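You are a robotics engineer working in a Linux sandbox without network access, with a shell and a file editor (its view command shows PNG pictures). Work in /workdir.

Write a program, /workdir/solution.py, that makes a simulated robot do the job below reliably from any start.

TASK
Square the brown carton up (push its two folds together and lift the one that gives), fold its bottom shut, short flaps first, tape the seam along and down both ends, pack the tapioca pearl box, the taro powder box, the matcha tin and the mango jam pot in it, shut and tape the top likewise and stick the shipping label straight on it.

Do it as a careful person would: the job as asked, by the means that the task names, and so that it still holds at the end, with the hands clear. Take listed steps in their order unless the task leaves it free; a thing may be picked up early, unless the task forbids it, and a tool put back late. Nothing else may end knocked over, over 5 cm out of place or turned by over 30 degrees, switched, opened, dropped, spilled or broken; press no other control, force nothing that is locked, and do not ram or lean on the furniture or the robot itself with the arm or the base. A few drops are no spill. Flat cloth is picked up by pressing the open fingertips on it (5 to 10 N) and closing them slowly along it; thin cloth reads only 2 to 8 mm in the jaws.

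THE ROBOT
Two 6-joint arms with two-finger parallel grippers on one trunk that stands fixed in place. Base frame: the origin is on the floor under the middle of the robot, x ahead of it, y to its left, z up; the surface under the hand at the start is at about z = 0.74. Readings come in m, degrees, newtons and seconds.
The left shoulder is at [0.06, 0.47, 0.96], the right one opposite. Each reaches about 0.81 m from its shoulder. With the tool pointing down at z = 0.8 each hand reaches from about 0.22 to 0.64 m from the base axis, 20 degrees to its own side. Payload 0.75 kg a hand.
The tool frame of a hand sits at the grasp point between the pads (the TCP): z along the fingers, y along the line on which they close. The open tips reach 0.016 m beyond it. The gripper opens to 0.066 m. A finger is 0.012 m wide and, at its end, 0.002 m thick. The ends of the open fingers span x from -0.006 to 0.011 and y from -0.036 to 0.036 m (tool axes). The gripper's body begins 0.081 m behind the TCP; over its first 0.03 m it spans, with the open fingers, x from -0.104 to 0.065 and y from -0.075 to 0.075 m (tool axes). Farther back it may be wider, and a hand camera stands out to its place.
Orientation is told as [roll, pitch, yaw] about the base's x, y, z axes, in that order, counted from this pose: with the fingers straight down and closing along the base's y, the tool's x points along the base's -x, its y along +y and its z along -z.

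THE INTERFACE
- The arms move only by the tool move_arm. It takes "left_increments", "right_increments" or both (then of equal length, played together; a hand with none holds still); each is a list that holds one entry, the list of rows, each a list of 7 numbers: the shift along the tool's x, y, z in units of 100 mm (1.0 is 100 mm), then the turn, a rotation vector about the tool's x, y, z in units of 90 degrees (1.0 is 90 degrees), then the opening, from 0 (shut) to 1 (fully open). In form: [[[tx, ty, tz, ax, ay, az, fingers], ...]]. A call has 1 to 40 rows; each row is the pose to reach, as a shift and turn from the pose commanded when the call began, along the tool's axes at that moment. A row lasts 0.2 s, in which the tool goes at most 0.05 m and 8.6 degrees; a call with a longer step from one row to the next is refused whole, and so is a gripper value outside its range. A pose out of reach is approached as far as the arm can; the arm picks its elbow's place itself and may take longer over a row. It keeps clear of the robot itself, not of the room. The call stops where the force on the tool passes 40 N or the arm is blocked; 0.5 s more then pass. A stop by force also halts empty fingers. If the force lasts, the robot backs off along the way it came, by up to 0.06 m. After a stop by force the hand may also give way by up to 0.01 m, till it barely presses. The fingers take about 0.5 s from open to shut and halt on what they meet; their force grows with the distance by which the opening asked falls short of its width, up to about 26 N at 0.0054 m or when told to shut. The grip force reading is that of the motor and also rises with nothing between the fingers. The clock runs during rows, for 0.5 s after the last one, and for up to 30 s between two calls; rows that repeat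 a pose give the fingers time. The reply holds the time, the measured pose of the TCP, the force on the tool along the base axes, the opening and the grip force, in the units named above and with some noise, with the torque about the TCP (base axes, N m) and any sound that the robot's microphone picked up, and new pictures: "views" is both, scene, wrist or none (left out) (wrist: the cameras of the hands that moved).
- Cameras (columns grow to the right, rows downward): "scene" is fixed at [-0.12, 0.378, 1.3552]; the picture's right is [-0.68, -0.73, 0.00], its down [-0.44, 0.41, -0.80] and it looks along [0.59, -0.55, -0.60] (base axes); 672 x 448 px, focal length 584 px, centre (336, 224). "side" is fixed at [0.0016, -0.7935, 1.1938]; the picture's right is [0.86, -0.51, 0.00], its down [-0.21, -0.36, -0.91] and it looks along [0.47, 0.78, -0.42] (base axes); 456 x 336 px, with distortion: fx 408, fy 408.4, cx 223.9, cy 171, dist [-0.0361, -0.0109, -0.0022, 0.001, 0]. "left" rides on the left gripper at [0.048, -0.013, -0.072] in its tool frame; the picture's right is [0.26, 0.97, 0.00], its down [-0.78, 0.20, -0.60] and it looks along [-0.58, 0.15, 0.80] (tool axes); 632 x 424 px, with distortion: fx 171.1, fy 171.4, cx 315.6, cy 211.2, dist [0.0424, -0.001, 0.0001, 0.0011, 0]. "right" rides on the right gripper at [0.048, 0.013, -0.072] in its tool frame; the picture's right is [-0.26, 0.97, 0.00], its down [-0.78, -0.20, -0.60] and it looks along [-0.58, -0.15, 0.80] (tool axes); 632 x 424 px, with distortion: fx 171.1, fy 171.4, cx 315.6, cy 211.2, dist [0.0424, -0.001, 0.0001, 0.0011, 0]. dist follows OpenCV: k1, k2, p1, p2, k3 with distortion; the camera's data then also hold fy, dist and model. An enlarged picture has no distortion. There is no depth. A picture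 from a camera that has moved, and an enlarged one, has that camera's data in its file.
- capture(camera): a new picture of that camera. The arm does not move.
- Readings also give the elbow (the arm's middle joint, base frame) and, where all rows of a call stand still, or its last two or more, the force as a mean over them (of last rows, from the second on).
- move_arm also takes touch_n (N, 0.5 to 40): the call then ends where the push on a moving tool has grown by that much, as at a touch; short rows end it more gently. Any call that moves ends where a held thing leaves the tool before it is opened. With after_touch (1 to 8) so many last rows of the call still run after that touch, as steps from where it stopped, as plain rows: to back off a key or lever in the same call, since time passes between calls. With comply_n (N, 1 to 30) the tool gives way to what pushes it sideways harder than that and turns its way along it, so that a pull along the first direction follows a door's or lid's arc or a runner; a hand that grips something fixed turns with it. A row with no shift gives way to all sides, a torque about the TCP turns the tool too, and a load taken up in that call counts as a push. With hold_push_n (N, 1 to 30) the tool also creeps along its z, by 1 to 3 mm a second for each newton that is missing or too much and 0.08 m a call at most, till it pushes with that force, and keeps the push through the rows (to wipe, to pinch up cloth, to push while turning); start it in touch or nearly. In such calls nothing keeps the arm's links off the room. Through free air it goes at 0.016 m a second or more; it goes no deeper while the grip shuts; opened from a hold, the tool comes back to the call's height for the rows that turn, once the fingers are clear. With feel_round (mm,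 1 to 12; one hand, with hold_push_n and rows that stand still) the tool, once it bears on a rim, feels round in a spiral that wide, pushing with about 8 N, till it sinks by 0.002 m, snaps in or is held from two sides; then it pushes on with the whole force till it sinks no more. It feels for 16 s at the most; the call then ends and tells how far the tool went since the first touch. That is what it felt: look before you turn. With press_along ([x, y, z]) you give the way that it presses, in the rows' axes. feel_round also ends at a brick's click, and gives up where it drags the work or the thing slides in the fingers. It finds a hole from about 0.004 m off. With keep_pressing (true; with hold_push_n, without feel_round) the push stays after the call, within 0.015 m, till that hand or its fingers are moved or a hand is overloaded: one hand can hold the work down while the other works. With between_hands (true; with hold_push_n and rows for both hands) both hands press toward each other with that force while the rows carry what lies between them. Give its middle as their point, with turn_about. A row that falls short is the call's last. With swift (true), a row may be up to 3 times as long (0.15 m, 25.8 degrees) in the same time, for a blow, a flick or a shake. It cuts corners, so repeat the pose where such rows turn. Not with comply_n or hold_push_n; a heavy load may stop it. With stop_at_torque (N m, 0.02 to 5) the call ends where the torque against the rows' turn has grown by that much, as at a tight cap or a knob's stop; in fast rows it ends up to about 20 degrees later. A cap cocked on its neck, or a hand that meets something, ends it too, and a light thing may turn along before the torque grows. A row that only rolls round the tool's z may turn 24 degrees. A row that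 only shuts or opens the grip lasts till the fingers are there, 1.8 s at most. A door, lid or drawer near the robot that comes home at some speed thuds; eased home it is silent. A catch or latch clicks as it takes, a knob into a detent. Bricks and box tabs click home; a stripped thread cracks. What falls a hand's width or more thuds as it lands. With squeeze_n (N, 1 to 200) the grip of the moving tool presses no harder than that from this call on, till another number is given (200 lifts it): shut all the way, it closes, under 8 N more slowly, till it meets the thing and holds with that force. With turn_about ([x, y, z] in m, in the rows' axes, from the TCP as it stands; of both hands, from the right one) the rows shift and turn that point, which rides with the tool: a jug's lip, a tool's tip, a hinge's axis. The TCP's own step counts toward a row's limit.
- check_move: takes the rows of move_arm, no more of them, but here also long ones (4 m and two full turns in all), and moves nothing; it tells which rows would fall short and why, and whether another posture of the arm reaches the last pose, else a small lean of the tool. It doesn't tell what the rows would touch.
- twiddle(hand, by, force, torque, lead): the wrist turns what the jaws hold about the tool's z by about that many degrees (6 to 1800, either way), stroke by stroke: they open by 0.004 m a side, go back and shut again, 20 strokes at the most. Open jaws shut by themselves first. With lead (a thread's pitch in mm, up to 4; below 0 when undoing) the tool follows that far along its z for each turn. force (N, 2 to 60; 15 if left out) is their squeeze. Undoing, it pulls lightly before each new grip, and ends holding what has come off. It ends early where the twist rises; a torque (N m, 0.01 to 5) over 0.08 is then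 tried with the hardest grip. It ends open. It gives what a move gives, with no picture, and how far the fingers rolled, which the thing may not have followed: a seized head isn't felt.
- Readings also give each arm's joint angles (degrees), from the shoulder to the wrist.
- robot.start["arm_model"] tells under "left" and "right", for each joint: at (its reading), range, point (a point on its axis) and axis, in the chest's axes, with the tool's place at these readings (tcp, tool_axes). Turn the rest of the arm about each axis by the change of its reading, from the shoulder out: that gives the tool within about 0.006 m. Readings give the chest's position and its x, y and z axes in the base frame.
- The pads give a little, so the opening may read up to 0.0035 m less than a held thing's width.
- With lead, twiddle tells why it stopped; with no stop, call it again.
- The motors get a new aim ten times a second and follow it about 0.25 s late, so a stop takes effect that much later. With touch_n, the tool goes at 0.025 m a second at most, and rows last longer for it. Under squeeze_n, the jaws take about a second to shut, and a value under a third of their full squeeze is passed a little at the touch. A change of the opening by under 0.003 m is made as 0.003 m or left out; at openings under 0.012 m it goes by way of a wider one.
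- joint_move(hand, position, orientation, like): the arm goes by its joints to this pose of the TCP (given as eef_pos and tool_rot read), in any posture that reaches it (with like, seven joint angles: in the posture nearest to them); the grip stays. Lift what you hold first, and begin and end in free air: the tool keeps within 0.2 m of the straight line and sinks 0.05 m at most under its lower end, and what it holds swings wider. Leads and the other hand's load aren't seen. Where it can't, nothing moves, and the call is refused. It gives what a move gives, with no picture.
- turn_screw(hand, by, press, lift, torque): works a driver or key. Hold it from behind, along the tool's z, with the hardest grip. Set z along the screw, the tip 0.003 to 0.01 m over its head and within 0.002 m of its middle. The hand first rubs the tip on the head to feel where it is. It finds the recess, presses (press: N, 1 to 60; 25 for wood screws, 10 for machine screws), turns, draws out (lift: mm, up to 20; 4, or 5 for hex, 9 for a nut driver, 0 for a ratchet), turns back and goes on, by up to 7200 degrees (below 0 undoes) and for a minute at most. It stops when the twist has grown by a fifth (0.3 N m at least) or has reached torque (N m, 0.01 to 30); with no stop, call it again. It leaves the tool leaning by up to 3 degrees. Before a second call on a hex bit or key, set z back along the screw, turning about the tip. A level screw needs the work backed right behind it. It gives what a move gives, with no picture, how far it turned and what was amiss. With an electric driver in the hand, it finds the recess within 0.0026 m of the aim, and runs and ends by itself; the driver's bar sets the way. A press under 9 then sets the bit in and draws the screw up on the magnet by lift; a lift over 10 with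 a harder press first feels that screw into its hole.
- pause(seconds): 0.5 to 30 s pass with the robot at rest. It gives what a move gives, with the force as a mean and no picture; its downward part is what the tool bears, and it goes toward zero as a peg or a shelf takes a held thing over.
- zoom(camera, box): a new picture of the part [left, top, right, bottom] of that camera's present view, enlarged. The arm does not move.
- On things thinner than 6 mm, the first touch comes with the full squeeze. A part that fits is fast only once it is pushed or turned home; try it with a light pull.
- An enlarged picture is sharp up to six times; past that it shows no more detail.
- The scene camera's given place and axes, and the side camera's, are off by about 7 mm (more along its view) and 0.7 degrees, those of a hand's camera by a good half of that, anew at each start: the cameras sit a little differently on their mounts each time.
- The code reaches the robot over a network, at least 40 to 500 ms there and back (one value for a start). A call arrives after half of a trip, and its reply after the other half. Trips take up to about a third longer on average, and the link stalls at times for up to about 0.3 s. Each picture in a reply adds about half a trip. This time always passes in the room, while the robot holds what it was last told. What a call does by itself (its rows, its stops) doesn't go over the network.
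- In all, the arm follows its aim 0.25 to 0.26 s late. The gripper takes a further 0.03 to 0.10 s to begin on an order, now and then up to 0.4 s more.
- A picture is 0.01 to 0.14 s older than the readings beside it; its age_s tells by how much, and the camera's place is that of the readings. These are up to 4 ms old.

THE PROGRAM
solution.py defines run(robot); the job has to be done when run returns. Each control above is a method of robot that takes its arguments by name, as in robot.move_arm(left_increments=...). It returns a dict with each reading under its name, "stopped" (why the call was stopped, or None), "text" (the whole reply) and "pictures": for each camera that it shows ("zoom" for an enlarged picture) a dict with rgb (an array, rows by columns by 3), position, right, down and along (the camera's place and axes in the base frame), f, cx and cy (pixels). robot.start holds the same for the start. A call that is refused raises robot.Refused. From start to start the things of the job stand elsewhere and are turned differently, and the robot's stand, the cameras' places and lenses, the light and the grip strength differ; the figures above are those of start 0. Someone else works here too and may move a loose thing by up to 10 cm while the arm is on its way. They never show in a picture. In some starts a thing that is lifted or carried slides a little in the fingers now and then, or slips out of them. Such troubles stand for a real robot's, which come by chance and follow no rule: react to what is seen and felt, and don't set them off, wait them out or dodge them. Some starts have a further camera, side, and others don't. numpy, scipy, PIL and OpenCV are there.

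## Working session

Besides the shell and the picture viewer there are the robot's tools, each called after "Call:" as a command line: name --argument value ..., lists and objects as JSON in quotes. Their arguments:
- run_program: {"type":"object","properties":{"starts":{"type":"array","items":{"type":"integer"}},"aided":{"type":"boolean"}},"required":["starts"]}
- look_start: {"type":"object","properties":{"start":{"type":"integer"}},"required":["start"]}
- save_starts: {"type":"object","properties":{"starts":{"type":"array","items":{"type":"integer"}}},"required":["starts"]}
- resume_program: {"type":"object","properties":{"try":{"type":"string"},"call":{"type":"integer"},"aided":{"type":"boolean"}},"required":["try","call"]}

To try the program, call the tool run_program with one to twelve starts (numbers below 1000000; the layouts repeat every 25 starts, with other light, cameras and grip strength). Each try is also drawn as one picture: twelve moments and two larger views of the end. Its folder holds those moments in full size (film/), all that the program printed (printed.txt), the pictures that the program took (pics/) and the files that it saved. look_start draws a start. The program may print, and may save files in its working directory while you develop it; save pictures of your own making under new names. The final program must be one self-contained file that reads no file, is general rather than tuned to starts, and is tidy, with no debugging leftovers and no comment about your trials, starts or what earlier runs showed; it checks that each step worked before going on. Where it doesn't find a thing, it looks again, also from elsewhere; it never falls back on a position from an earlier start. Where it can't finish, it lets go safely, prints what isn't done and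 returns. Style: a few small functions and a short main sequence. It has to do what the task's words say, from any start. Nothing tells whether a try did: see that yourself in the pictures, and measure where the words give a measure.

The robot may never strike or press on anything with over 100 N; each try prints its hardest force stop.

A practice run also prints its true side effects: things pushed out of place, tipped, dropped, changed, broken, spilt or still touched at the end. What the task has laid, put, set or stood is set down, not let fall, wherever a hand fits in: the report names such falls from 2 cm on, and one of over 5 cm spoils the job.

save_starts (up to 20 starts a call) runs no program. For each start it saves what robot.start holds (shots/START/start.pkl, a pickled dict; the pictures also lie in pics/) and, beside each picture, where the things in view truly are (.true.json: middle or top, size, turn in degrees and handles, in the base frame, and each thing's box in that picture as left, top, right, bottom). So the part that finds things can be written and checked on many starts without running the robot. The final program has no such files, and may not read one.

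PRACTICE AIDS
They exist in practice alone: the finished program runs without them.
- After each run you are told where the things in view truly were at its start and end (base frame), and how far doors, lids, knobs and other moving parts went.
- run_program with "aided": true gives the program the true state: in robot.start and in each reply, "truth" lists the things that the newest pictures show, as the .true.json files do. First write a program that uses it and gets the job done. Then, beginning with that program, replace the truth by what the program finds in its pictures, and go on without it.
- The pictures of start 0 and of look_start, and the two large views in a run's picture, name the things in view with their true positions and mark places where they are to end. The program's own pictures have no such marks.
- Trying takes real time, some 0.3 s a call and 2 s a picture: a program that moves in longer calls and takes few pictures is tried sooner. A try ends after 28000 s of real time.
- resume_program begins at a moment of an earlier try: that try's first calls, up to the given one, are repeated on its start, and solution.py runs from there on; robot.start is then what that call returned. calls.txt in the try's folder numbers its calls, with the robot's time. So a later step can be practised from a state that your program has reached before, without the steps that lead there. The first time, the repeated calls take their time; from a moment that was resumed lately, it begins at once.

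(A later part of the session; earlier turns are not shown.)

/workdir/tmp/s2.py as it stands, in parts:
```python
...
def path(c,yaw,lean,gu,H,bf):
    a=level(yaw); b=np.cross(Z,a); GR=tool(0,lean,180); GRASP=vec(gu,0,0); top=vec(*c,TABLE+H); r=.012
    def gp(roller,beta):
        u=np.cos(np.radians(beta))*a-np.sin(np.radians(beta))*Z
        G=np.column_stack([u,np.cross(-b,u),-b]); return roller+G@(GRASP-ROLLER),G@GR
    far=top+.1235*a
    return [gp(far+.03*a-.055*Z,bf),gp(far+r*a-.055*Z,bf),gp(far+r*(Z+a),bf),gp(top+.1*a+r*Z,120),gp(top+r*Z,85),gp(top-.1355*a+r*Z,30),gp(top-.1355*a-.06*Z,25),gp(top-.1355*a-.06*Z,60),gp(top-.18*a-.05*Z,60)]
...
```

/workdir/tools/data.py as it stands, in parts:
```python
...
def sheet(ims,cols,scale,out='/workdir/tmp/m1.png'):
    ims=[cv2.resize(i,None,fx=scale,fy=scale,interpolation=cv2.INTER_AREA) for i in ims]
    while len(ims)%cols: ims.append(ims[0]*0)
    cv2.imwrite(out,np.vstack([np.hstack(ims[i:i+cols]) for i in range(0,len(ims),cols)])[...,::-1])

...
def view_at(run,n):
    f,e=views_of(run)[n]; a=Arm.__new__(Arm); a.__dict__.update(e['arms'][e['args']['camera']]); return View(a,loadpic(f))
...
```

View /workdir/runs/109_start310/film.png

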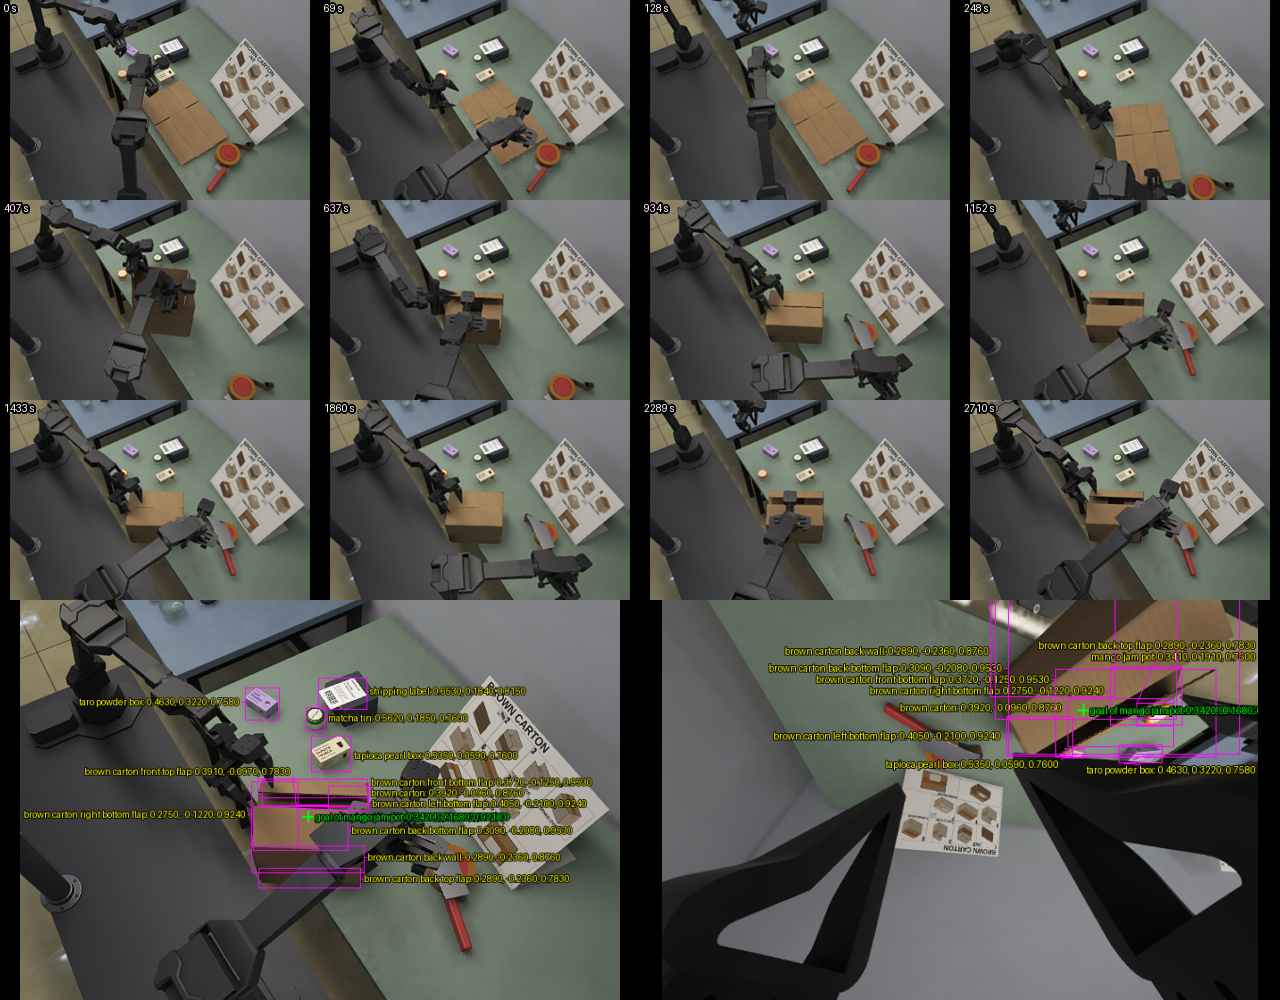

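```bash
cd /workdir && cat tools/zooms.py && python3 tools/zooms.py tmp/m1.png '109_*' && cat src/c_model.py
```

```text
# zooms.py OUT PATTERN : the inspection close-ups of these runs
import sys,glob,os
sys.path.insert(0,'/workdir/tools'); from mont import mont
from PIL import Image
import numpy as np
ims=[];labs=[]
for d in sorted(glob.glob('/workdir/runs/'+sys.argv[2])):
    fs=sorted(glob.glob(d+'/pics/*zoom*.png'),key=lambda f:int(os.path.basename(f).split('_')[0]))[-3:]
    for k in range(3):
        im=np.array(Image.open(fs[k]).convert('RGB').resize((210,141),Image.LANCZOS)) if k<len(fs) else np.zeros((141,210,3),np.uint8)
        ims.append(np.clip(im*(200/max(60,np.percentile(im,95))),0,255).astype(np.uint8)); labs.append(d.split('start')[1]+' '+('far','near','top')[k])
mont(ims,sys.argv[1],6,1,labs)


# ---------------------------------------------------------------- the things

LENGTH, WIDTH, HEIGHT, FLAP, CARD = 0.24, 0.17, 0.1, 0.0865, 0.0035
GOODS = {'tapioca pearl box': (0.095, 0.052, 0.04), 'taro powder box': (0.085, 0.05, 0.036),
         'matcha tin': (0.054, 0.054, 0.041), 'mango jam pot': (0.054, 0.054, 0.041)}
POTS = 'matcha tin', 'mango jam pot'
STRAIGHT, SHORT_FOLDED = (0, 0, 0, 0), (82, 0, 82, 0)       # the bends of the far, left, near and right flap
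AJAR, SHUT = (88, 50, 88, 50), (90, 90, 90, 90)
STANCES = {                             # the carton's axes, the height of its middle, and its lower flaps
    'lying': (np.column_stack([-Y, Z, -X]), CARD, STRAIGHT),
    'on its flaps': (np.eye(3), 0.137, STRAIGHT),
    'on its end': (turn(Y, -90), 0.1235, SHUT),
    'upright': (np.eye(3), 0.054, SHUT),
}


class Place:
    """A level frame. Poses in it are given by the fingertips."""

    def __init__(self, centre, yaw):
        self.centre, self.yaw, self.axes = np.array(centre, float), yaw, turn(Z, yaw)

    def at(self, *point):
        return self.centre + self.axes @ point

    def shifted(self, *point):
        return Place(self.at(*point), self.yaw)

    def toward(self, other, share):
        return Place(self.centre + (other.centre - self.centre) * share, self.yaw + (other.yaw - self.yaw) * share)

    def near(self, other, metres, degrees):
        return np.linalg.norm(self.centre - other.centre) < metres and abs(self.yaw - other.yaw) < degrees

    def pose(self, tips, rot, grip=None):
        return self.at(*(tips - TIP * rot[:, 2])), self.axes @ rot, grip

    def numbers(self):
        return np.r_[self.centre[:2] * 1000, self.yaw]


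def spot(numbers):
    """The place on the table that a model's first three numbers tell."""
    return Place((numbers[0] / 1000, numbers[1] / 1000, TABLE), numbers[2])


def placed(boxes, origin, axes):
    return [(origin + axes @ centre, axes @ own, half) for centre, own, half in boxes]


def carton_boxes(stance, place, angle, top, bottom):
    """Walls and flaps. The place of a lying carton is the middle of the long wall on which it lies."""
    boxes, short = [], level(angle)
    walls = [(X * LENGTH, short, WIDTH), (short * WIDTH, -X, LENGTH),
             (-X * LENGTH, -short, WIDTH), (-short * WIDTH, X, LENGTH)]
    for k, (across, along, length) in enumerate(walls):
        out = vec(along[1], -along[0], 0)
        middle, hinge = (across + CARD * out) / 2, HEIGHT / 2 + (0.0005 if k % 2 else -0.003)
        boxes.append(box(middle, np.column_stack([along, out, Z]), (length, CARD, 2 * hinge)))
        for side, bend in ((1, top[k]), (-1, bottom[k])):
            axes = turn(along, -side * bend) @ np.column_stack([along, out, side * Z])
            boxes.append(box(middle + side * hinge * Z + axes[:, 2] * FLAP / 2, axes, (length - 0.004, CARD, FLAP)))
    axes, height, _ = STANCES[stance]
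    middle = height * Z + (stance == 'lying') * axes @ short * WIDTH / 2
    return placed(boxes, place.at(*middle), place.axes @ axes)


def carton_model(stance, place, angle=90, top=STRAIGHT):
    """Its numbers are the place, the angle of the corners and the bends of the upper and lower flaps."""
    def build(n):
        return [(carton_boxes(stance, spot(n), n[3], n[4:8], n[8:]), 'card', 'table white cream slate purple green')]
    return Model(build, (*place.numbers(), angle, *top, *STANCES[stance][2]), (20, 20, 10, 10, *[5] * 4, *[2] * 4))


def flat_model(place):
    return Model(lambda n: [(carton_boxes('lying', spot(n), 2, STRAIGHT, STRAIGHT), 'card', 'table')],
                 place.numbers(), (50, 50, 20))


def disc(centre, radius, thickness, count=8):
    size = 2 * radius * 0.995, 2 * radius * np.tan(np.pi / count / 2), thickness
    return [box(centre, turn(Z, a), size) for a in np.arange(count) * 180 / count]


def block(size, colours, middle=(0, 0)):
    return [box((*middle, size[2] / 2), np.eye(3), size)], colours, 'table card'


def pot(colour):
    return [(disc((0, 0, 0.035), 0.027, 0.012), colour, 'table card white cream'),
            (disc((0, 0, 0.0408), 0.0205, 0.0004), 'white cream', colour)]


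LOOKS = {                               # each thing's parts, and the yaws at which to seek it
    'tapioca pearl box': ([block(GOODS['tapioca pearl box'], 'cream white')], range(0, 180, 6)),
    'taro powder box': ([block(GOODS['taro powder box'], 'purple')], range(0, 180, 6)),
    'matcha tin': (pot('green'), [0]),
    'mango jam pot': (pot('orange'), [0]),
    'label': ([([box((0, 0, 0.075), np.eye(3), (0.114, 0.076, 0.0004))], 'white cream', 'slate black table'),
               block((0.118, 0.12, 0.074), 'slate', (0.026, 0))], range(-60, 61, 6)),
    'tape gun': ([([box((0, 0, 0.029), np.eye(3), (0.127, 0.0195, 0.0325))], 'red', 'table card white'),
                  (disc((0.1245, 0.0265, 0.029), 0.0528, 0.053, 12), 'orange', 'table card white'),
                  (disc((0.1245, 0.0265, 0.055), 0.0377, 0.0004, 12), 'red', 'orange')], range(-180, 180, 4)),
}


def thing_model(name, place):
    def build(numbers):
        at = spot(numbers)
        return [(placed(boxes, at.centre + (place.centre[2] - TABLE) * Z, at.axes), *colours)
                for boxes, *colours in LOOKS[name][0]]
    return Model(build, place.numbers(), (20, 20, 20), 0.008)


def solid(name, place):
    """The boxes that a thing fills."""
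    if name == 'tape gun':
        boxes = [*LOOKS[name][0][0][0], *disc((0.1245, 0.0265, 0.029), 0.053, 0.058, 4),
                 box((0.195, -0.018, 0.029), np.eye(3), (0.095, 0.06, 0.058))]
    elif name in POTS:
        boxes = disc((0, 0, 0.0205), 0.027, 0.041, 4)
    else:
        boxes = [b for part in LOOKS[name][0] for b in part[0]]
    return placed(boxes, place.centre, place.axes)
```

View /workdir/tmp/m1.png

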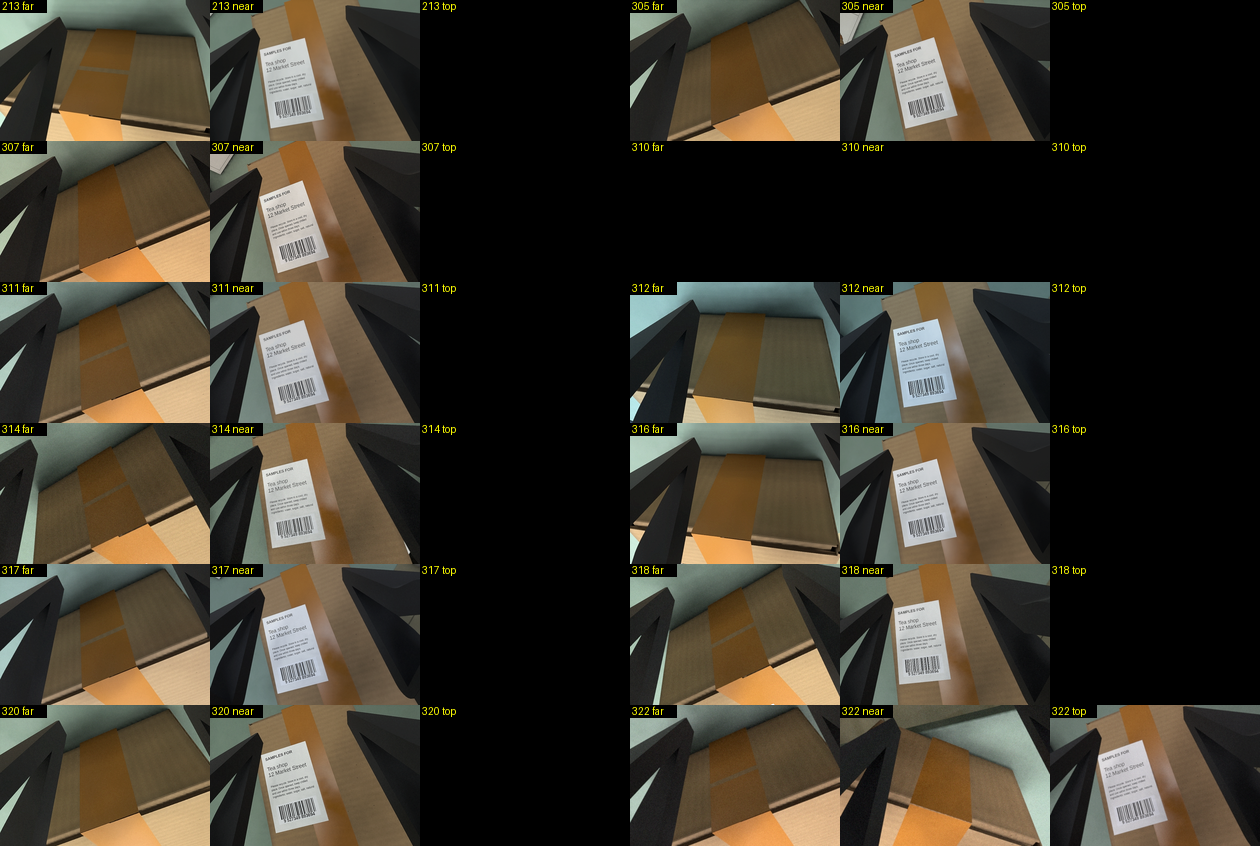

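```bash
cd /workdir && python3 - <<'E'
import sys; sys.path.insert(0,'tools')
from data import *
run='109_start310'
ims=[view_at(run,n).cam['rgb'] for n in (254,259,267,270,273,292)]
sheet(ims,2,1)
E
cat src/b_camera.py
```

```text
# ---------------------------------------------------------------- cameras

PIXEL = 1 / 171                         # radians
CELL = 0.004
AREA = (0.16, 0.76), (-0.82, 0.5)       # the part of the table on which things may be
ARM_ERRORS = {'base': vec(5, 2.5, 2.5), 'offset': vec(1, 0.5, 0.5, 3, 2, 3), 'mount': vec(3, 3, 4, 0.4, 0.4, 0.4)}
COLOURS = {                             # log red/green, log blue/green and log green, against the table's
    'black': ((0.11, 0.1, -1.6), (0.15, 0.15, 0.35)),
    'table': ((0, 0, -0.15), (0.05, 0.055, 0.45)),
    'card': ((0.33, -0.21, -0.3), (0.06, 0.07, 0.55)),
    'slate': ((0.07, 0.17, -0.7), (0.05, 0.06, 0.3)),
    'white': ((0.13, 0.09, 0.3), (0.045, 0.05, 0.4)),
    'cream': ((0.17, -0.01, 0.3), (0.045, 0.045, 0.45)),
    'purple': ((0.22, 0.33, 0), (0.08, 0.09, 0.6)),
    'green': ((-0.18, -0.5, -0.5), (0.12, 0.2, 0.6)),
    'orange': ((0.53, -0.7, -0.3), (0.09, 0.25, 0.6)),
    'red': ((1.1, 0.03, -0.9), (0.25, 0.15, 0.6)),
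}


def project(cam, points):
    d = np.asarray(points) - cam['position']
    depth = np.maximum(d @ cam['along'], 1e-3)
    x, y = d @ cam['right'] / depth, d @ cam['down'] / depth
    if 'dist' in cam:
        k1, k2, p1, p2, _ = cam['dist']
        r2 = np.minimum(x * x + y * y, 8)
        scale = 1 + k1 * r2 + k2 * r2 * r2
        x, y = (x * scale + 2 * p1 * x * y + p2 * (r2 + 2 * x * x),
                y * scale + p1 * (r2 + 2 * y * y) + 2 * p2 * x * y)
    return np.stack([cam['f'] * x + cam['cx'], cam.get('fy', cam['f']) * y + cam['cy']], -1)


class View:
    """A picture from a hand's camera, with each pixel sorted by its colour."""

    def __init__(self, arm, picture):
        self.arm, self.q, self.cam = arm, arm.q, dict(picture)
        pos, rot = chain(arm.side, arm.q)[2:]
        self.seat = rot.T @ (picture['position'] - pos)
        self.seat_axes = rot.T @ np.column_stack([picture[key] for key in ('right', 'down', 'along')])
        self.locate()
        self.rgb = picture['rgb'].astype(np.float32)
        r, g, b = np.log(cv2.GaussianBlur(self.rgb, (0, 0), 0.7) + 3).transpose(2, 0, 1)
        self.tones = np.dstack([r - g, b - g, g])
        if arm.table is None:
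            tones = self.sample(self.tones, grid((0.27, 0.6), (-0.55, 0.3), TABLE)).reshape(-1, 3)
            tones = tones[tones[:, 2] > np.log(60)]
            green = tones[:, 0] + tones[:, 1] / 2
            arm.table = np.median(tones[green < np.percentile(green, 35)], axis=0)
        self.tones -= arm.table
        misfit = [np.square((self.tones - np.float32(mean)) / np.float32(spread)) @ np.ones(3, np.float32)
                  for mean, spread in COLOURS.values()]
        self.colours = np.argmin(misfit, axis=0).astype(np.uint8)
        self.colours[np.min(misfit, axis=0) > 16] = len(COLOURS)

    def locate(self):
        pos, rot = self.arm.tool_at(self.q + self.arm.offset)
        self.eye = pos + rot @ (self.seat + self.arm.mount[:3] / 1000)
        self.axes = rot @ rotmat(np.radians(self.arm.mount[3:])) @ self.seat_axes
        self.cam.update(zip(('position', 'right', 'down', 'along'), (self.eye, *self.axes.T)))

    def sample(self, image, points, how=cv2.INTER_NEAREST):
        """The image at these points (rows by columns by 3). What is out of sight is black, like the robot."""
        return cv2.remap(image, project(self.cam, points).astype(np.float32), None, how)

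    def weight(self, points):
        """Near views count for more."""
        return (0.4 / np.linalg.norm(points - self.eye, axis=-1)) ** 4


def palette(names):
    return np.array([name in names.split() for name in [*COLOURS, 'other']])


def grid(xs, ys, z):
    return np.dstack(np.broadcast_arrays(np.arange(*xs, CELL)[:, None], np.arange(*ys, CELL), z))


def hits(eye, points, boxes):
    """For the rays from the eye through the points, whether they meet each of the boxes."""
    centres, axes, halves = boxes
    start = np.einsum('kj,kji->ki', eye - centres, axes)
    way = np.tensordot(points - eye, axes, (-1, 1)) + 1e-12
    middle, half = -start / way, halves / np.abs(way)
    return (middle + half).min(-1) > np.maximum((middle - half).max(-1), 0)


class Model:
    """What a thing looks like. build(numbers) gives its parts: boxes, their colours and the colours round them.
    The numbers are millimetres and degrees; spread tells how far off they may be."""

    def __init__(self, build, numbers, spread, spacing=0.012):
        self.build, self.numbers, self.spread = build, np.array(numbers, float), np.array(spread, float)
        parts = build(self.numbers)
        self.owner = np.repeat(range(len(parts)), [len(part[0]) for part in parts])
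        self.inside, self.outside = (np.array([palette(part[k]) for part in parts]) for k in (1, 2))
        counts = (2 * self.boxes(self.numbers)[2] / spacing + 0.5).astype(int)
        self.marks = np.array([(k, axis, *np.roll(((2 * t + 1) / count - 1, u, v), axis))
                               for (k, axis), count in np.ndenumerate(counts)
                               for t in range(count) for u in (-1, 1) for v in (-1, 1)])
        self.box, self.axis = self.marks[:, :2].T.astype(int)
        self.part = self.owner[self.box]

    def boxes(self, numbers):
        return [np.array(column) for column in zip(*(b for part in self.build(numbers) for b in part[0]))]

    def edges(self, numbers):
        """Marks on the boxes' edges, and the edges' directions."""
        centres, axes, halves = (column[self.box] for column in self.boxes(numbers))
        return (centres + np.einsum('kij,kj->ki', axes, halves * self.marks[:, 2:]),
                axes[np.arange(len(axes)), :, self.axis])


def seek(views, model, yaws):
    """Try the model at every place on the table and keep the one at which its rims show their colours best."""
    here = np.r_[0, 0, 0, model.numbers[3:]]
    (points, ways), (centres, axes, halves) = model.edges(here), model.boxes(here)
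    out = np.cross(ways, Z)
    out *= np.sign(((points - centres[model.box]) * out).sum(1))[:, None]
    covered = np.abs(np.einsum('pkj,kji->pki', (points + 0.004 * out)[:, None] - centres, axes)) < halves + 1e-4
    rim = (np.abs(ways[:, 2]) < 0.1) & ~(covered.all(2) & (model.owner == model.part[:, None])).any(1)
    levels = np.round(points[:, 2] / 0.008)
    layers = []
    for part, height in set(zip(model.part[rim], levels[rim])):
        own = rim & (model.part == part) & (levels == height)
        cells = grid(*AREA, points[own, 2].mean())
        seen = np.array([view.sample(view.colours, cells) for view in views])
        weights = (seen > 0) * np.array([view.weight(cells) for view in views])
        for colours, shift in ((model.inside[part], -0.003), (model.outside[part], 0.005)):
            share = (colours[seen] * weights).sum(0) / (weights.sum(0) + 0.5)
            layers.append((share.astype(np.float32), (points + shift * out)[own],
                           own.sum() / (rim & (model.part == part)).sum(), part * 2 + (shift > 0)))
    best, size = (-1,), int(np.linalg.norm(points[:, :2], axis=1).max() / CELL) + 4
    for yaw in yaws:
        totals = np.zeros((2 * len(model.inside), *share.shape))
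        for share, spots, weight, k in layers:
            kernel = np.zeros((2 * size + 1,) * 2, np.float32)
            taps = np.round(turn(Z, yaw)[:2] @ spots.T / CELL).astype(int) + size
            np.add.at(kernel, tuple(taps), weight / len(spots))
            totals[k] += cv2.filter2D(share, -1, kernel, borderType=cv2.BORDER_CONSTANT)
        merit = np.exp(np.log(totals + 0.05).mean(0))
        best = max(best, (merit.max(), *grid(*AREA, 0)[np.unravel_index(merit.argmax(), merit.shape)][:2] * 1000, yaw))
    model.numbers[:3] = best[1:]
    return best[0]


def outline(view, model, reach):
    """Seek the model's outline within so many pixels. Gives the marks found, for each the plane through the
    eye in which it was seen, and how many marks were in sight."""
    boxes, (points, ways) = model.boxes(model.numbers), model.edges(model.numbers)
    rays = points - view.eye
    across = np.cross(rays, ways)
    across *= PIXEL * np.linalg.norm(rays, axis=1)[:, None] / np.linalg.norm(across, axis=1)[:, None]
    across *= np.sign(((points - boxes[0][model.box]) * across).sum(1))[:, None]
    marks = np.arange(len(points))
    for shift in (0.05, 1.5, 3, -1.5):
        met = hits(view.eye, (points + shift * across)[marks], boxes) & (model.owner == model.part[marks, None])
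        marks = marks[met.any(1) == (shift < 0)]
    if not len(marks):
        return marks, np.zeros((0, 3)), 0
    steps = np.arange(-reach - 3, reach + 3.1, 0.5)
    line = points[marks, None] + across[marks, None] * steps[:, None]
    seen = view.sample(view.colours, line)
    inner, outer = (uniform_filter1d(colours[model.part[marks, None], seen] * 1.0, 4)
                    for colours in (model.inside, model.outside))
    merit = inner[:, 2:-10] * outer[:, 11:-1]
    rows, k = np.arange(len(marks)), np.argmax(gaussian_filter1d(merit, 1) - 0.3 * np.abs(steps[6:-6]) / reach, 1)
    rgb = view.sample(view.rgb, line, cv2.INTER_LINEAR)[rows[:, None], k[:, None] + np.arange(13)]
    start, end = rgb[:, :3].mean(1, keepdims=True), rgb[:, -3:].mean(1, keepdims=True)
    contrast = start - end              # mostly one of hue, since a thing's rim is often shaded
    contrast -= 0.9 * start * (contrast * start).sum(2, keepdims=True) / ((start ** 2).sum(2, keepdims=True) + 1)
    share = np.clip(((rgb - end) * contrast).sum(2) / (((start - end) * contrast).sum(2) + 1), -0.2, 1.2)
    shift = steps[k + 6] + (share[:, 2:-2].sum(1) - 4.5) / 2
    planes = np.cross(rays[marks] + across[marks] * shift[:, None], ways[marks]) @ view.axes
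    good = merit[rows, k] > 0.5
    return marks[good], planes[good] / np.linalg.norm(planes[good], axis=1)[:, None], (good | (seen > 0).all(1)).sum()


def fit(views, model, reaches=(8, 4, 2, 2), arms=()):
    """Bring the model's outline onto the pictures; the errors of these arms are found along with it.
    Notes the share of the outline that agrees, and the doubt left in each number."""
    owners = [(model, 'numbers', model.numbers, model.spread)]
    owners += [(arm, key, 0 * spread, spread) for arm in arms for key, spread in ARM_ERRORS.items()]
    guess, spread = (np.concatenate([owner[k] for owner in owners]) for k in (2, 3))

    def misfit(x):
        for (owner, key, *_), part in zip(owners, np.split(x, np.cumsum([len(o[2]) for o in owners]))):
            setattr(owner, key, part)
        for view in views if arms else ():
            view.locate()
        points = model.edges(model.numbers)[0]
        rays = np.vstack([(points[m] - view.eye) @ view.axes for view, m in zip(views, marks)])
        return (rays * np.vstack(planes)).sum(1) / np.linalg.norm(rays, axis=1) / PIXEL

    x = np.concatenate([getattr(owner, key) for owner, key, *_ in owners])
    for reach in reaches:
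        marks, planes, counts = zip(*(outline(view, model, reach) for view in views))
        slopes = np.array([misfit(x + 0.01 * step) for step in np.eye(len(x))])
        errors = misfit(x)
        slopes, change = (slopes - errors).T / 0.01, np.zeros(len(x))
        for scale in np.geomspace(reach, reach / 5, 8):
            weighted = slopes.T / (1 + ((errors + slopes @ change) / scale) ** 2) / (reach / 2) ** 2
            doubt = np.linalg.inv(weighted @ slopes + np.diag(spread ** -2.0))
            change = doubt @ ((guess - x) / spread ** 2 - weighted @ errors)
        x = x + change
        agree = np.split(np.abs(misfit(x)) < 1, np.cumsum([len(m) for m in marks])[:-1])
    model.found = marks, planes
    weights = np.array([view.weight(model.boxes(model.numbers)[0].mean(0)) for view in views])
    model.share = weights @ [a.sum() for a in agree] / (weights @ counts + 1)
    model.doubt = np.sqrt(np.diag(doubt))[:len(model.numbers)]
```

View /workdir/tmp/m1.png

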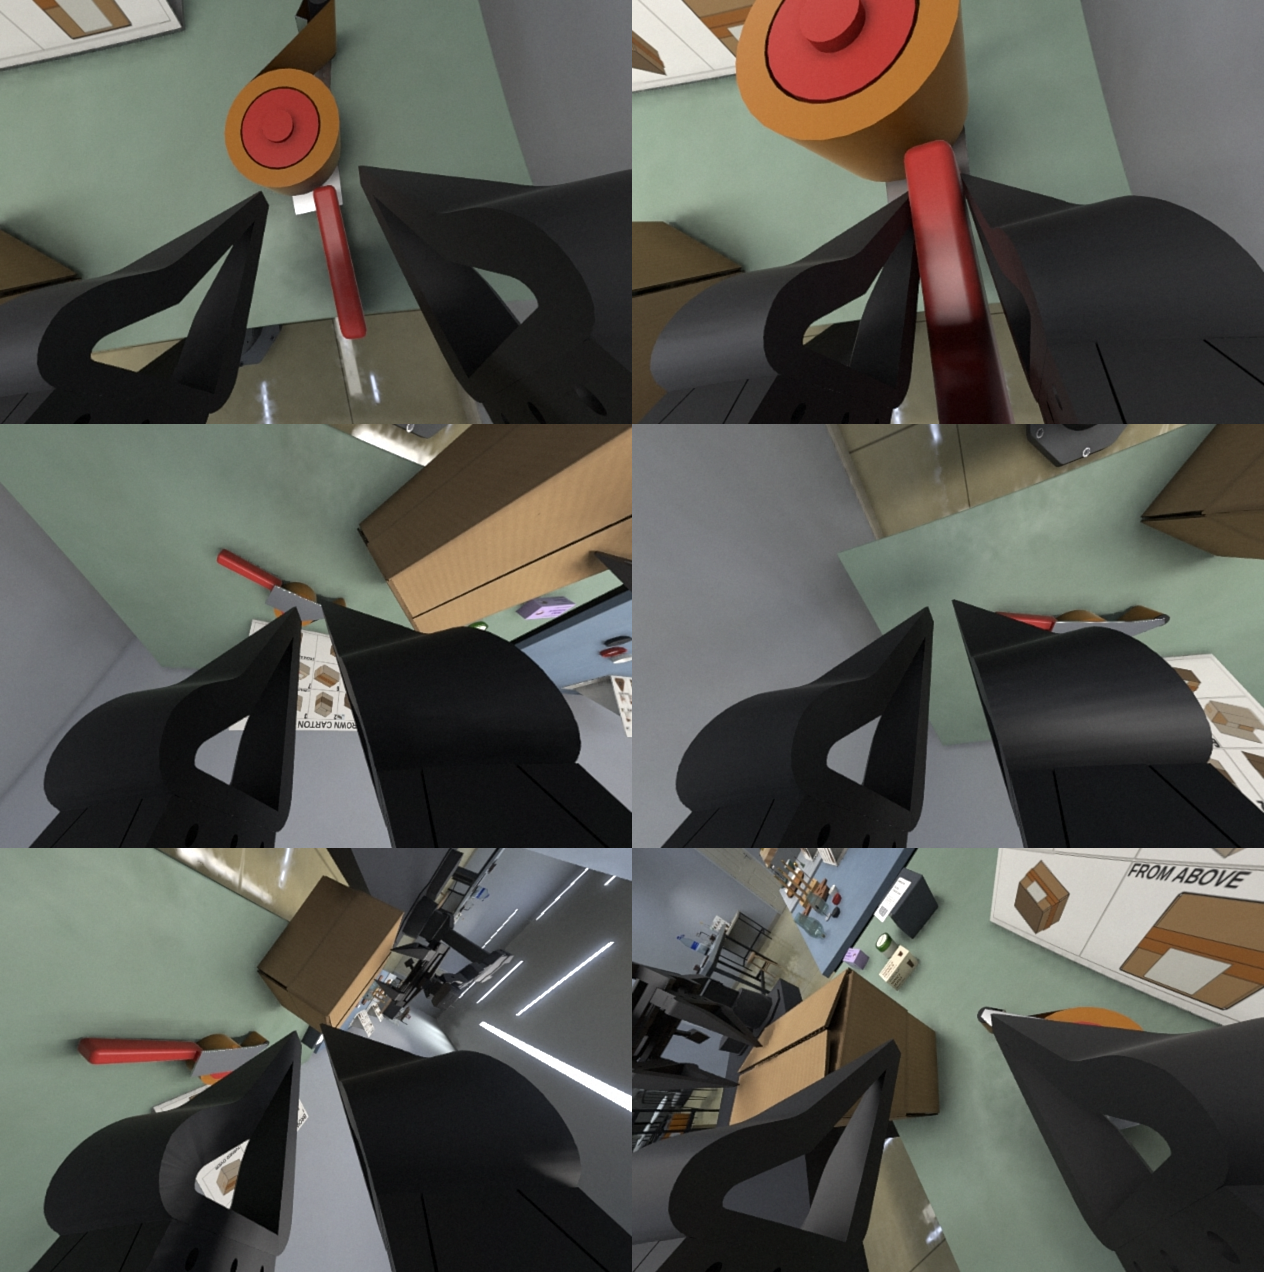

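```bash
cd /workdir && cat src/a_motion.py
```

```text
import re
from contextlib import suppress
from itertools import product

import cv2
import numpy as np
from scipy.ndimage import (binary_closing, binary_opening, distance_transform_edt, gaussian_filter1d,
                           map_coordinates, uniform_filter1d)
from scipy.spatial.transform import Rotation

X, Y, Z = np.eye(3)
TABLE = 0.74
DOWN = np.diag([-1.0, 1.0, -1.0])       # fingers straight down, closing along y
TIP = 0.016                             # from the grasp point to the fingertips
OPEN = 0.066


class Failed(Exception):
    """A step did not work."""


# ---------------------------------------------------------------- geometry

def vec(*v):
    return np.array(v, float)


def unit(v):
    return np.asarray(v, float) / np.linalg.norm(v)


def wrap(degrees, period=360):
    return (degrees + period / 2) % period - period / 2


def turn(axis, degrees):
    a = np.radians(degrees)
    k = np.array([[0, -axis[2], axis[1]], [axis[2], 0, -axis[0]], [-axis[1], axis[0], 0]])
    return np.eye(3) + np.sin(a) * k + (1 - np.cos(a)) * k @ k


def rotvec(rot):
    return Rotation.from_matrix(rot).as_rotvec()


def rotmat(v):
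    return Rotation.from_rotvec(v).as_matrix()


def heading(v):
    return np.degrees(np.arctan2(v[1], v[0]))


def level(azimuth):
    return turn(Z, azimuth)[:, 0]


def tool(azimuth, lean=0.0, roll=0.0):
    """Fingers leaning from straight down toward an azimuth; at roll 0 the camera is underneath."""
    return turn(Z, azimuth) @ turn(Y, -lean) @ DOWN @ turn(Z, roll)


def between(starts, ends, step):
    """Even steps from each start pose to its end pose; a radian of turn counts as 0.25 m."""
    legs = [(p0, r0, p1 - p0, rotvec(r1 @ r0.T)) for (p0, r0), (p1, r1) in zip(starts, ends)]
    length = max(max(np.linalg.norm(shift), 0.25 * np.linalg.norm(spin)) for *_, shift, spin in legs)
    count = max(1, int(np.ceil(length / step)))
    return [[(pos + t * shift, rotmat(t * spin) @ rot) for pos, rot, shift, spin in legs]
            for t in np.arange(1, count + 1) / count]


# ---------------------------------------------------------------- arms

SHOULDER = {'left': vec(0.06, 0.47, 0.96), 'right': vec(0.06, -0.47, 0.96)}
UPPER, KINK, FORE, HAND = 0.3059, 11.31, 0.3, 0.1997
LIMITS = np.array([[-175, 175], [-104, 70], [20, 178], [-175, 175], [5, 126], [-175, 175]])
FLANGE = np.array([[0, 0, 1], [0, 1, 0], [-1, 0, 0.0]])
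DROOP = vec(0, 0.15, 0.09, 0.2, 0.2, 0)             # degrees per N m of the arm's weight
STIFFNESS = vec(1.2, 5.5, 5.5, 1.2, 1.2, 0.15)       # N m per degree
FRICTION = vec(0.14, 0.8, 0.5, 0.3, 0.3, 0.2)       # degrees by which a joint stops short
LEVERS = np.radians([0.3, 0.3, 0.25, 0.15, 0.15, 0.15])     # metres of travel per degree, roughly
GRIPPER = [(0, -0.055, -0.085, 0.026), (0, 0, -0.09, 0.034), (0, 0.055, -0.085, 0.026), (0.05, 0, -0.075, 0.022),
           (-0.085, 0, -0.105, 0.032), (-0.045, 0, -0.125, 0.025), (0, 0, -0.14, 0.036)]
FINGER = [(0.002, 0.009, 0.007), (0.007, -0.012, 0.012), (0.015, -0.042, 0.02)]
HULL = np.array([(0, 0, -0.171, 0.047), (-0.096, 0, -0.115, 0.037), (0.045, 0, -0.086, 0.036),
                 (0, 0.042, -0.081, 0.051), (0, -0.042, -0.081, 0.051), (0, 0.028, -0.018, 0.04),
                 (0, -0.028, -0.018, 0.04)])        # the hand as the robot sees it when it keeps clear of its stand


def chain(side, q):
    """Forward kinematics: points and axes of the joints, and the tool's position and axes."""
    s = -1 if side == 'left' else 1
    waist = turn(Z, s * q[0])
    elbow = SHOULDER[side] + UPPER * (waist @ turn(Y, q[1] + KINK))[:, 2]
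    fore = waist @ turn(Y, q[1] + q[2] - 90) @ turn(X, s * q[3])
    wrist = elbow + FORE * fore[:, 0]
    hand = fore @ turn(Y, q[4]) @ turn(X, s * q[5])
    points = np.array([SHOULDER[side], SHOULDER[side], elbow, wrist, wrist, wrist])
    axes = np.array([s * Z, waist[:, 1], waist[:, 1], s * fore[:, 0], fore[:, 1], s * hand[:, 0]])
    return points, axes, wrist + HAND * hand[:, 0], hand @ FLANGE


def posture(side, pos, rot):
    """Inverse kinematics, with the arm stretched if the pose is too far."""
    s = -1 if side == 'left' else 1
    w = pos - HAND * rot[:, 2] - SHOULDER[side]
    d = np.clip(np.linalg.norm(w), 0.02, UPPER + FORE)
    lift = np.arccos(min(1, (UPPER ** 2 + d * d - FORE ** 2) / (2 * UPPER * d)))
    q1 = np.degrees(np.arctan2(np.hypot(w[0], w[1]), w[2]) - lift) - KINK
    q2 = np.degrees(np.arccos(min(1, (d * d - UPPER ** 2 - FORE ** 2) / (2 * UPPER * FORE)))) + KINK
    m = (turn(Z, heading(w)) @ turn(Y, q1 + q2 - 90)).T @ rot @ FLANGE.T
    q3, q4, q5 = np.degrees([np.arctan2(m[1, 0], -m[2, 0]), np.arccos(np.clip(m[0, 0], -1, 1)),
                             np.arctan2(m[0, 1], m[0, 2])])
    return vec(s * heading(w), q1, q2, s * q3, q4, s * q5)


def margin(q):
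    """Degrees left to the nearest end of a joint's range."""
    return min((q - LIMITS[:, 0]).min(), (LIMITS[:, 1] - q).min())


def weight_torques(side, q):
    points, axes, _, rot = chain(side, q)
    shoulder, elbow, wrist = points[1:4]
    masses = [(0.8, 0.3 * shoulder + 0.7 * elbow, 1), (0.73, 0.38 * elbow + 0.62 * wrist, 2),
              (0.87, wrist + 0.1 * rot[:, 2] - 0.017 * rot[:, 0], 5)]
    return sum((np.cross(c - points, -9.8 * m * Z) * axes).sum(1) * (np.arange(6) <= last)
               for m, c, last in masses)


def balls(side, q, width, load=()):
    """The forearm, the hand and its load as balls: rows of x, y, z, radius."""
    points, _, pos, rot = chain(side, q)
    fingers = [(0, s * (width / 2 + out), z, r) for s in (-1, 1) for out, z, r in FINGER]
    hand = np.array(GRIPPER + fingers + list(load))
    hand[:, :3] = pos + hand[:, :3] @ rot.T
    return np.vstack([hand, np.column_stack([np.linspace(points[2], points[3], 7), np.full(7, 0.04)])])


def box(centre, axes, size):
    return np.asarray(centre, float), axes, np.asarray(size) / 2


FIXTURES = [box((0.5, 0, TABLE - 0.1), np.eye(3), (2, 3, 0.2)),         # the table
            box((0, 0, 0.66), np.eye(3), (0.34, 1.24, 0.38)),           # the robot's stand
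            box((0.9, -0.2, 0.88), np.eye(3), (0.4, 0.7, 0.28))]        # the back of the table, with the leaflet
NOTHING = np.array([[9.0, 9, 9, 0]])


class Room:
    """Boxes and balls to keep clear of."""

    def __init__(self, boxes, others=NOTHING):
        self.centres, self.axes, self.halves = map(np.array, zip(*boxes))
        self.others = others

    def clearance(self, own):
        over = np.abs(np.einsum('bkj,kji->bki', own[:, None, :3] - self.centres, self.axes)) - self.halves
        to_boxes = np.linalg.norm(np.maximum(over, 0), axis=2) + np.minimum(over.max(2), 0)
        to_others = np.linalg.norm(own[:, None, :3] - self.others[:, :3], axis=2) - self.others[:, 3]
        return (np.minimum(to_boxes.min(1), to_others.min(1)) - own[:, 3]).min()


GUARDED = Room([box((0, 0, 0.6), np.eye(3), (0.326, 1.3, 0.452))])


def route(clearance, start, goal):
    """Joint angles along a short way that keeps clear, by way of up to two random postures."""
    def steps(corners):
        return np.vstack([np.linspace(a, b, 2 + int(np.abs(b - a) @ LEVERS / 0.035))[1:]
                          for a, b in zip(corners, corners[1:])])

    def free(way):
        ends = [(start, clearance(start)), (goal, clearance(goal))]
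        return all(clearance(q) > min(0.03, *(c - 0.003 + 0.15 * np.abs(q - end) @ LEVERS for end, c in ends))
                   for q in way[random.permutation(len(way))])

    if margin(goal) < 0:
        raise Failed('a pose is out of reach')
    random = np.random.default_rng(0)
    if free(steps([start, goal])):
        return steps([start, goal])
    for spread in (8, 14, 20, 30, 45):
        ways = []
        for count in (1, 2) * 120:
            vias = [start + (goal - start) * t + spread * (random.normal(size=6) - vec(0, 0.7, 0.3, 0, 0, 0))
                    for t in np.sort(random.random(count))]
            if min(map(margin, vias)) > 8:
                ways.append(steps([start, *vias, goal]))
        for way in sorted(ways, key=len):
            if free(way):
                return way
    raise Failed('there is no free way for an arm')


class Arm:
    """One arm. Its poses are true poses: the joints' offsets, droop and friction are allowed for."""

    def __init__(self, side, reading):
        self.side = side
        self.base = np.zeros(3)             # true minus given place of its shoulder, in mm
        self.offset = np.zeros(6)           # true minus read joint angles
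        self.mount = np.zeros(6)            # true minus given camera pose: mm and degrees in the tool's axes
        self.table = None                   # the table's colour in its camera
        self.slack = np.zeros(6)            # the way in which each joint moved last
        self.unload()
        self.read(reading)
        self.grip = 1.0
        self.lost = False                   # whether the pose last commanded is uncertain
        self.restart()

    def unload(self):
        self.load = []                      # balls round the thing in the hand
        self.weight = 0.0, np.zeros(3)      # its weight and its middle, in the tool's axes
        self.point = TIP * Z                # where the tool pushes, in its own axes
        self.source = None                  # the pose at which the thing was picked up

    def read(self, reading):
        self.q = np.delete(reading[self.side + '_joint angles'], 2)
        self.width = reading[self.side + '_width']
        self.force = np.array(reading[self.side + '_wrist_force'])

    def tool_at(self, q):
        pos, rot = chain(self.side, q)[2:]
        return pos + self.base / 1000, rot

    def joints_for(self, pos, rot):
        return posture(self.side, pos - self.base / 1000, rot)

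    def pose(self):
        return self.tool_at(self.q + self.offset)

    def tips(self):
        pos, rot = self.pose()
        return pos + TIP * rot[:, 2]

    def trail(self):
        """How far the tool is from its aim."""
        return np.linalg.norm(self.pose()[0] - self.aim[0])

    def balls(self, q=None, grip=None):
        own = balls(self.side, self.aim_q if q is None else q, max(self.width, OPEN * (grip or 0)), self.load)
        return own + np.r_[self.base / 1000, 0]

    def restart(self):
        """Go on from where the arm is."""
        self.push = np.zeros(3)             # the force that the tool is to exert
        self.aim = self.pose()
        self.aim_q = self.q + self.offset
        self.sent = self.command(self.aim_q, self.push)

    def command(self, q, push):
        points, axes, pos, rot = chain(self.side, q)
        weight, middle = self.weight
        torques = sum((np.cross(pos + rot @ at - points, force) * axes).sum(1)
                      for at, force in ((self.point, push), (middle, weight * Z)))
        motor = (q - self.offset - DROOP * weight_torques(self.side, q) + FRICTION * self.slack
                 + torques / STIFFNESS)
        return chain(self.side, motor)[2:]

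    def leeway(self, q, push=0 * Z):
        """How far the command stays from the zone that the robot keeps free round its stand."""
        pos, rot = self.command(q, push)
        return GUARDED.clearance(np.column_stack([pos + HULL[:, :3] @ rot.T, HULL[:, 3]]))

    def advance(self, pos, rot):
        """Make a pose the aim and give the command that leads there."""
        q = self.joints_for(pos, rot)
        self.slack = np.clip(self.slack + wrap(q - self.aim_q) / 0.4, -1, 1)
        self.aim, self.aim_q = (pos, rot), q
        return self.command(q, self.push)


class Rig:
    """The robot: moves its arms and takes pictures."""

    def __init__(self, robot):
        self.robot = robot
        self.left, self.right = Arm('left', robot.start), Arm('right', robot.start)
        self.arms = self.left, self.right
        self.places = {}                    # name: where it was seen last
        self.things = {}                    # name: boxes that the arms keep clear of
        self.packed = []                    # the goods that are in the carton
        self.bent = set()                   # the upper flaps that have been bent: 'long', near (-1) and far (1)
        self.spare = None                   # a map of the room that there is on the table

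    def call(self, name, **arguments):
        reply = getattr(self.robot, name)(**arguments)
        if 'left_width' in reply:
            self.left.read(reply)
            self.right.read(reply)
        return reply

    def other(self, arm):
        return self.left if arm is self.right else self.right

    def boxes(self, *without):
        return [b for name, boxes in self.things.items() if name not in without for b in boxes]

    def ease(self, arm, poses, *without):
        """From 0 to 1, how well the arm can take these poses; below 0 it can't."""
        postures = [arm.joints_for(*pose[:2]) for pose in poses]
        joints = (min(map(margin, postures)) - 3) / 25
        if joints < 0:
            return joints
        hand = np.vstack([arm.balls(q, 1) for q in postures])
        return min(1, joints, arm.leeway(postures[0]) / 0.02,
                   (Room(FIXTURES[2:] + self.boxes(*without)).clearance(hand) + 0.002) / 0.017)

    def anchor(self, arm):
        """Moves are told relative to the last command; one absolute move makes that command known again."""
        pos, rot = arm.sent
        try:
            self.call('joint_move', hand=arm.side, position=pos.tolist(), like=np.insert(arm.q, 2, 0).tolist(),
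                      orientation=Rotation.from_matrix(rot @ DOWN.T).as_euler('xyz', degrees=True).tolist())
            arm.lost = False
        except self.robot.Refused:
            pass

    def travel(self, arm, pos, rot, grip=None, **options):
        """Go through free air, round the things that are known."""
        if arm.lost:
            self.anchor(arm)
        room = Room(FIXTURES + self.boxes(), self.other(arm).balls())
        way = route(lambda q: room.clearance(arm.balls(q, grip)), arm.aim_q, arm.joints_for(pos, rot))
        return self.move({arm: [(*arm.tool_at(q), grip) for q in way]}, step=0.035, **options)

    def move(self, paths, step=0.025, **options):
        """Follow {arm: [(position, axes, opening), ...]}; None keeps a value. Gives the last reply."""
        arms = list(paths)
        rows = [[arm.sent + (arm.grip,) for arm in arms]]
        for goals in zip(*paths.values()):
            ends = []
            for arm, (pos, rot, grip) in zip(arms, goals):
                ends.append((arm.aim[0] if pos is None else pos, arm.aim[1] if rot is None else rot))
                arm.grip = arm.grip if grip is None else grip
            for poses in between([arm.aim for arm in arms], ends, step):
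                commands = [arm.advance(*pose) for arm, pose in zip(arms, poses)]
                rows += [[pose + (arm.grip,) for arm, pose in zip(arms, part)]
                         for part in between([row[:2] for row in rows[-1]], commands, 0.035)]
        for first in range(1, len(rows), 40):
            increments = {}
            for arm, part in zip(arms, zip(*rows[first:first + 40])):
                pos, rot = arm.sent
                increments[arm.side + '_increments'] = [[
                    [*(rot.T @ (p - pos) * 10).tolist(), *(rotvec(rot.T @ r) * 2 / np.pi).tolist(), float(g)]
                    for p, r, g in part]]
                arm.sent = part[-1][:2]
            reply = self.call('move_arm', **increments, **options)
            self.judge(reply)
        return reply

    def judge(self, reply):
        short = [(float(m), float(d)) for m, d in re.findall(r'short by ([\d.]+) m and ([\d.]+) deg', reply['text'])]
        for arm in self.arms:
            arm.lost |= bool(reply['stopped'] or short)
            if reply['stopped']:
                arm.restart()
                arm.sent = chain(arm.side, arm.q)[2:]
        if reply['stopped'] or any(m > 0.012 or d > 8 for m, d in short):
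            raise Failed('an arm was stopped' if reply['stopped'] else 'a pose is out of reach')

    def go(self, arm, pos=None, rot=None, grip=None, **options):
        return self.move({arm: [(pos, rot, grip)]}, **options)

    def release(self, arms, opening, lift):
        self.move({arm: [(None, None, opening)] for arm in arms})
        self.move({arm: [(arm.aim[0] + lift * Z, None, None)] for arm in arms})
```

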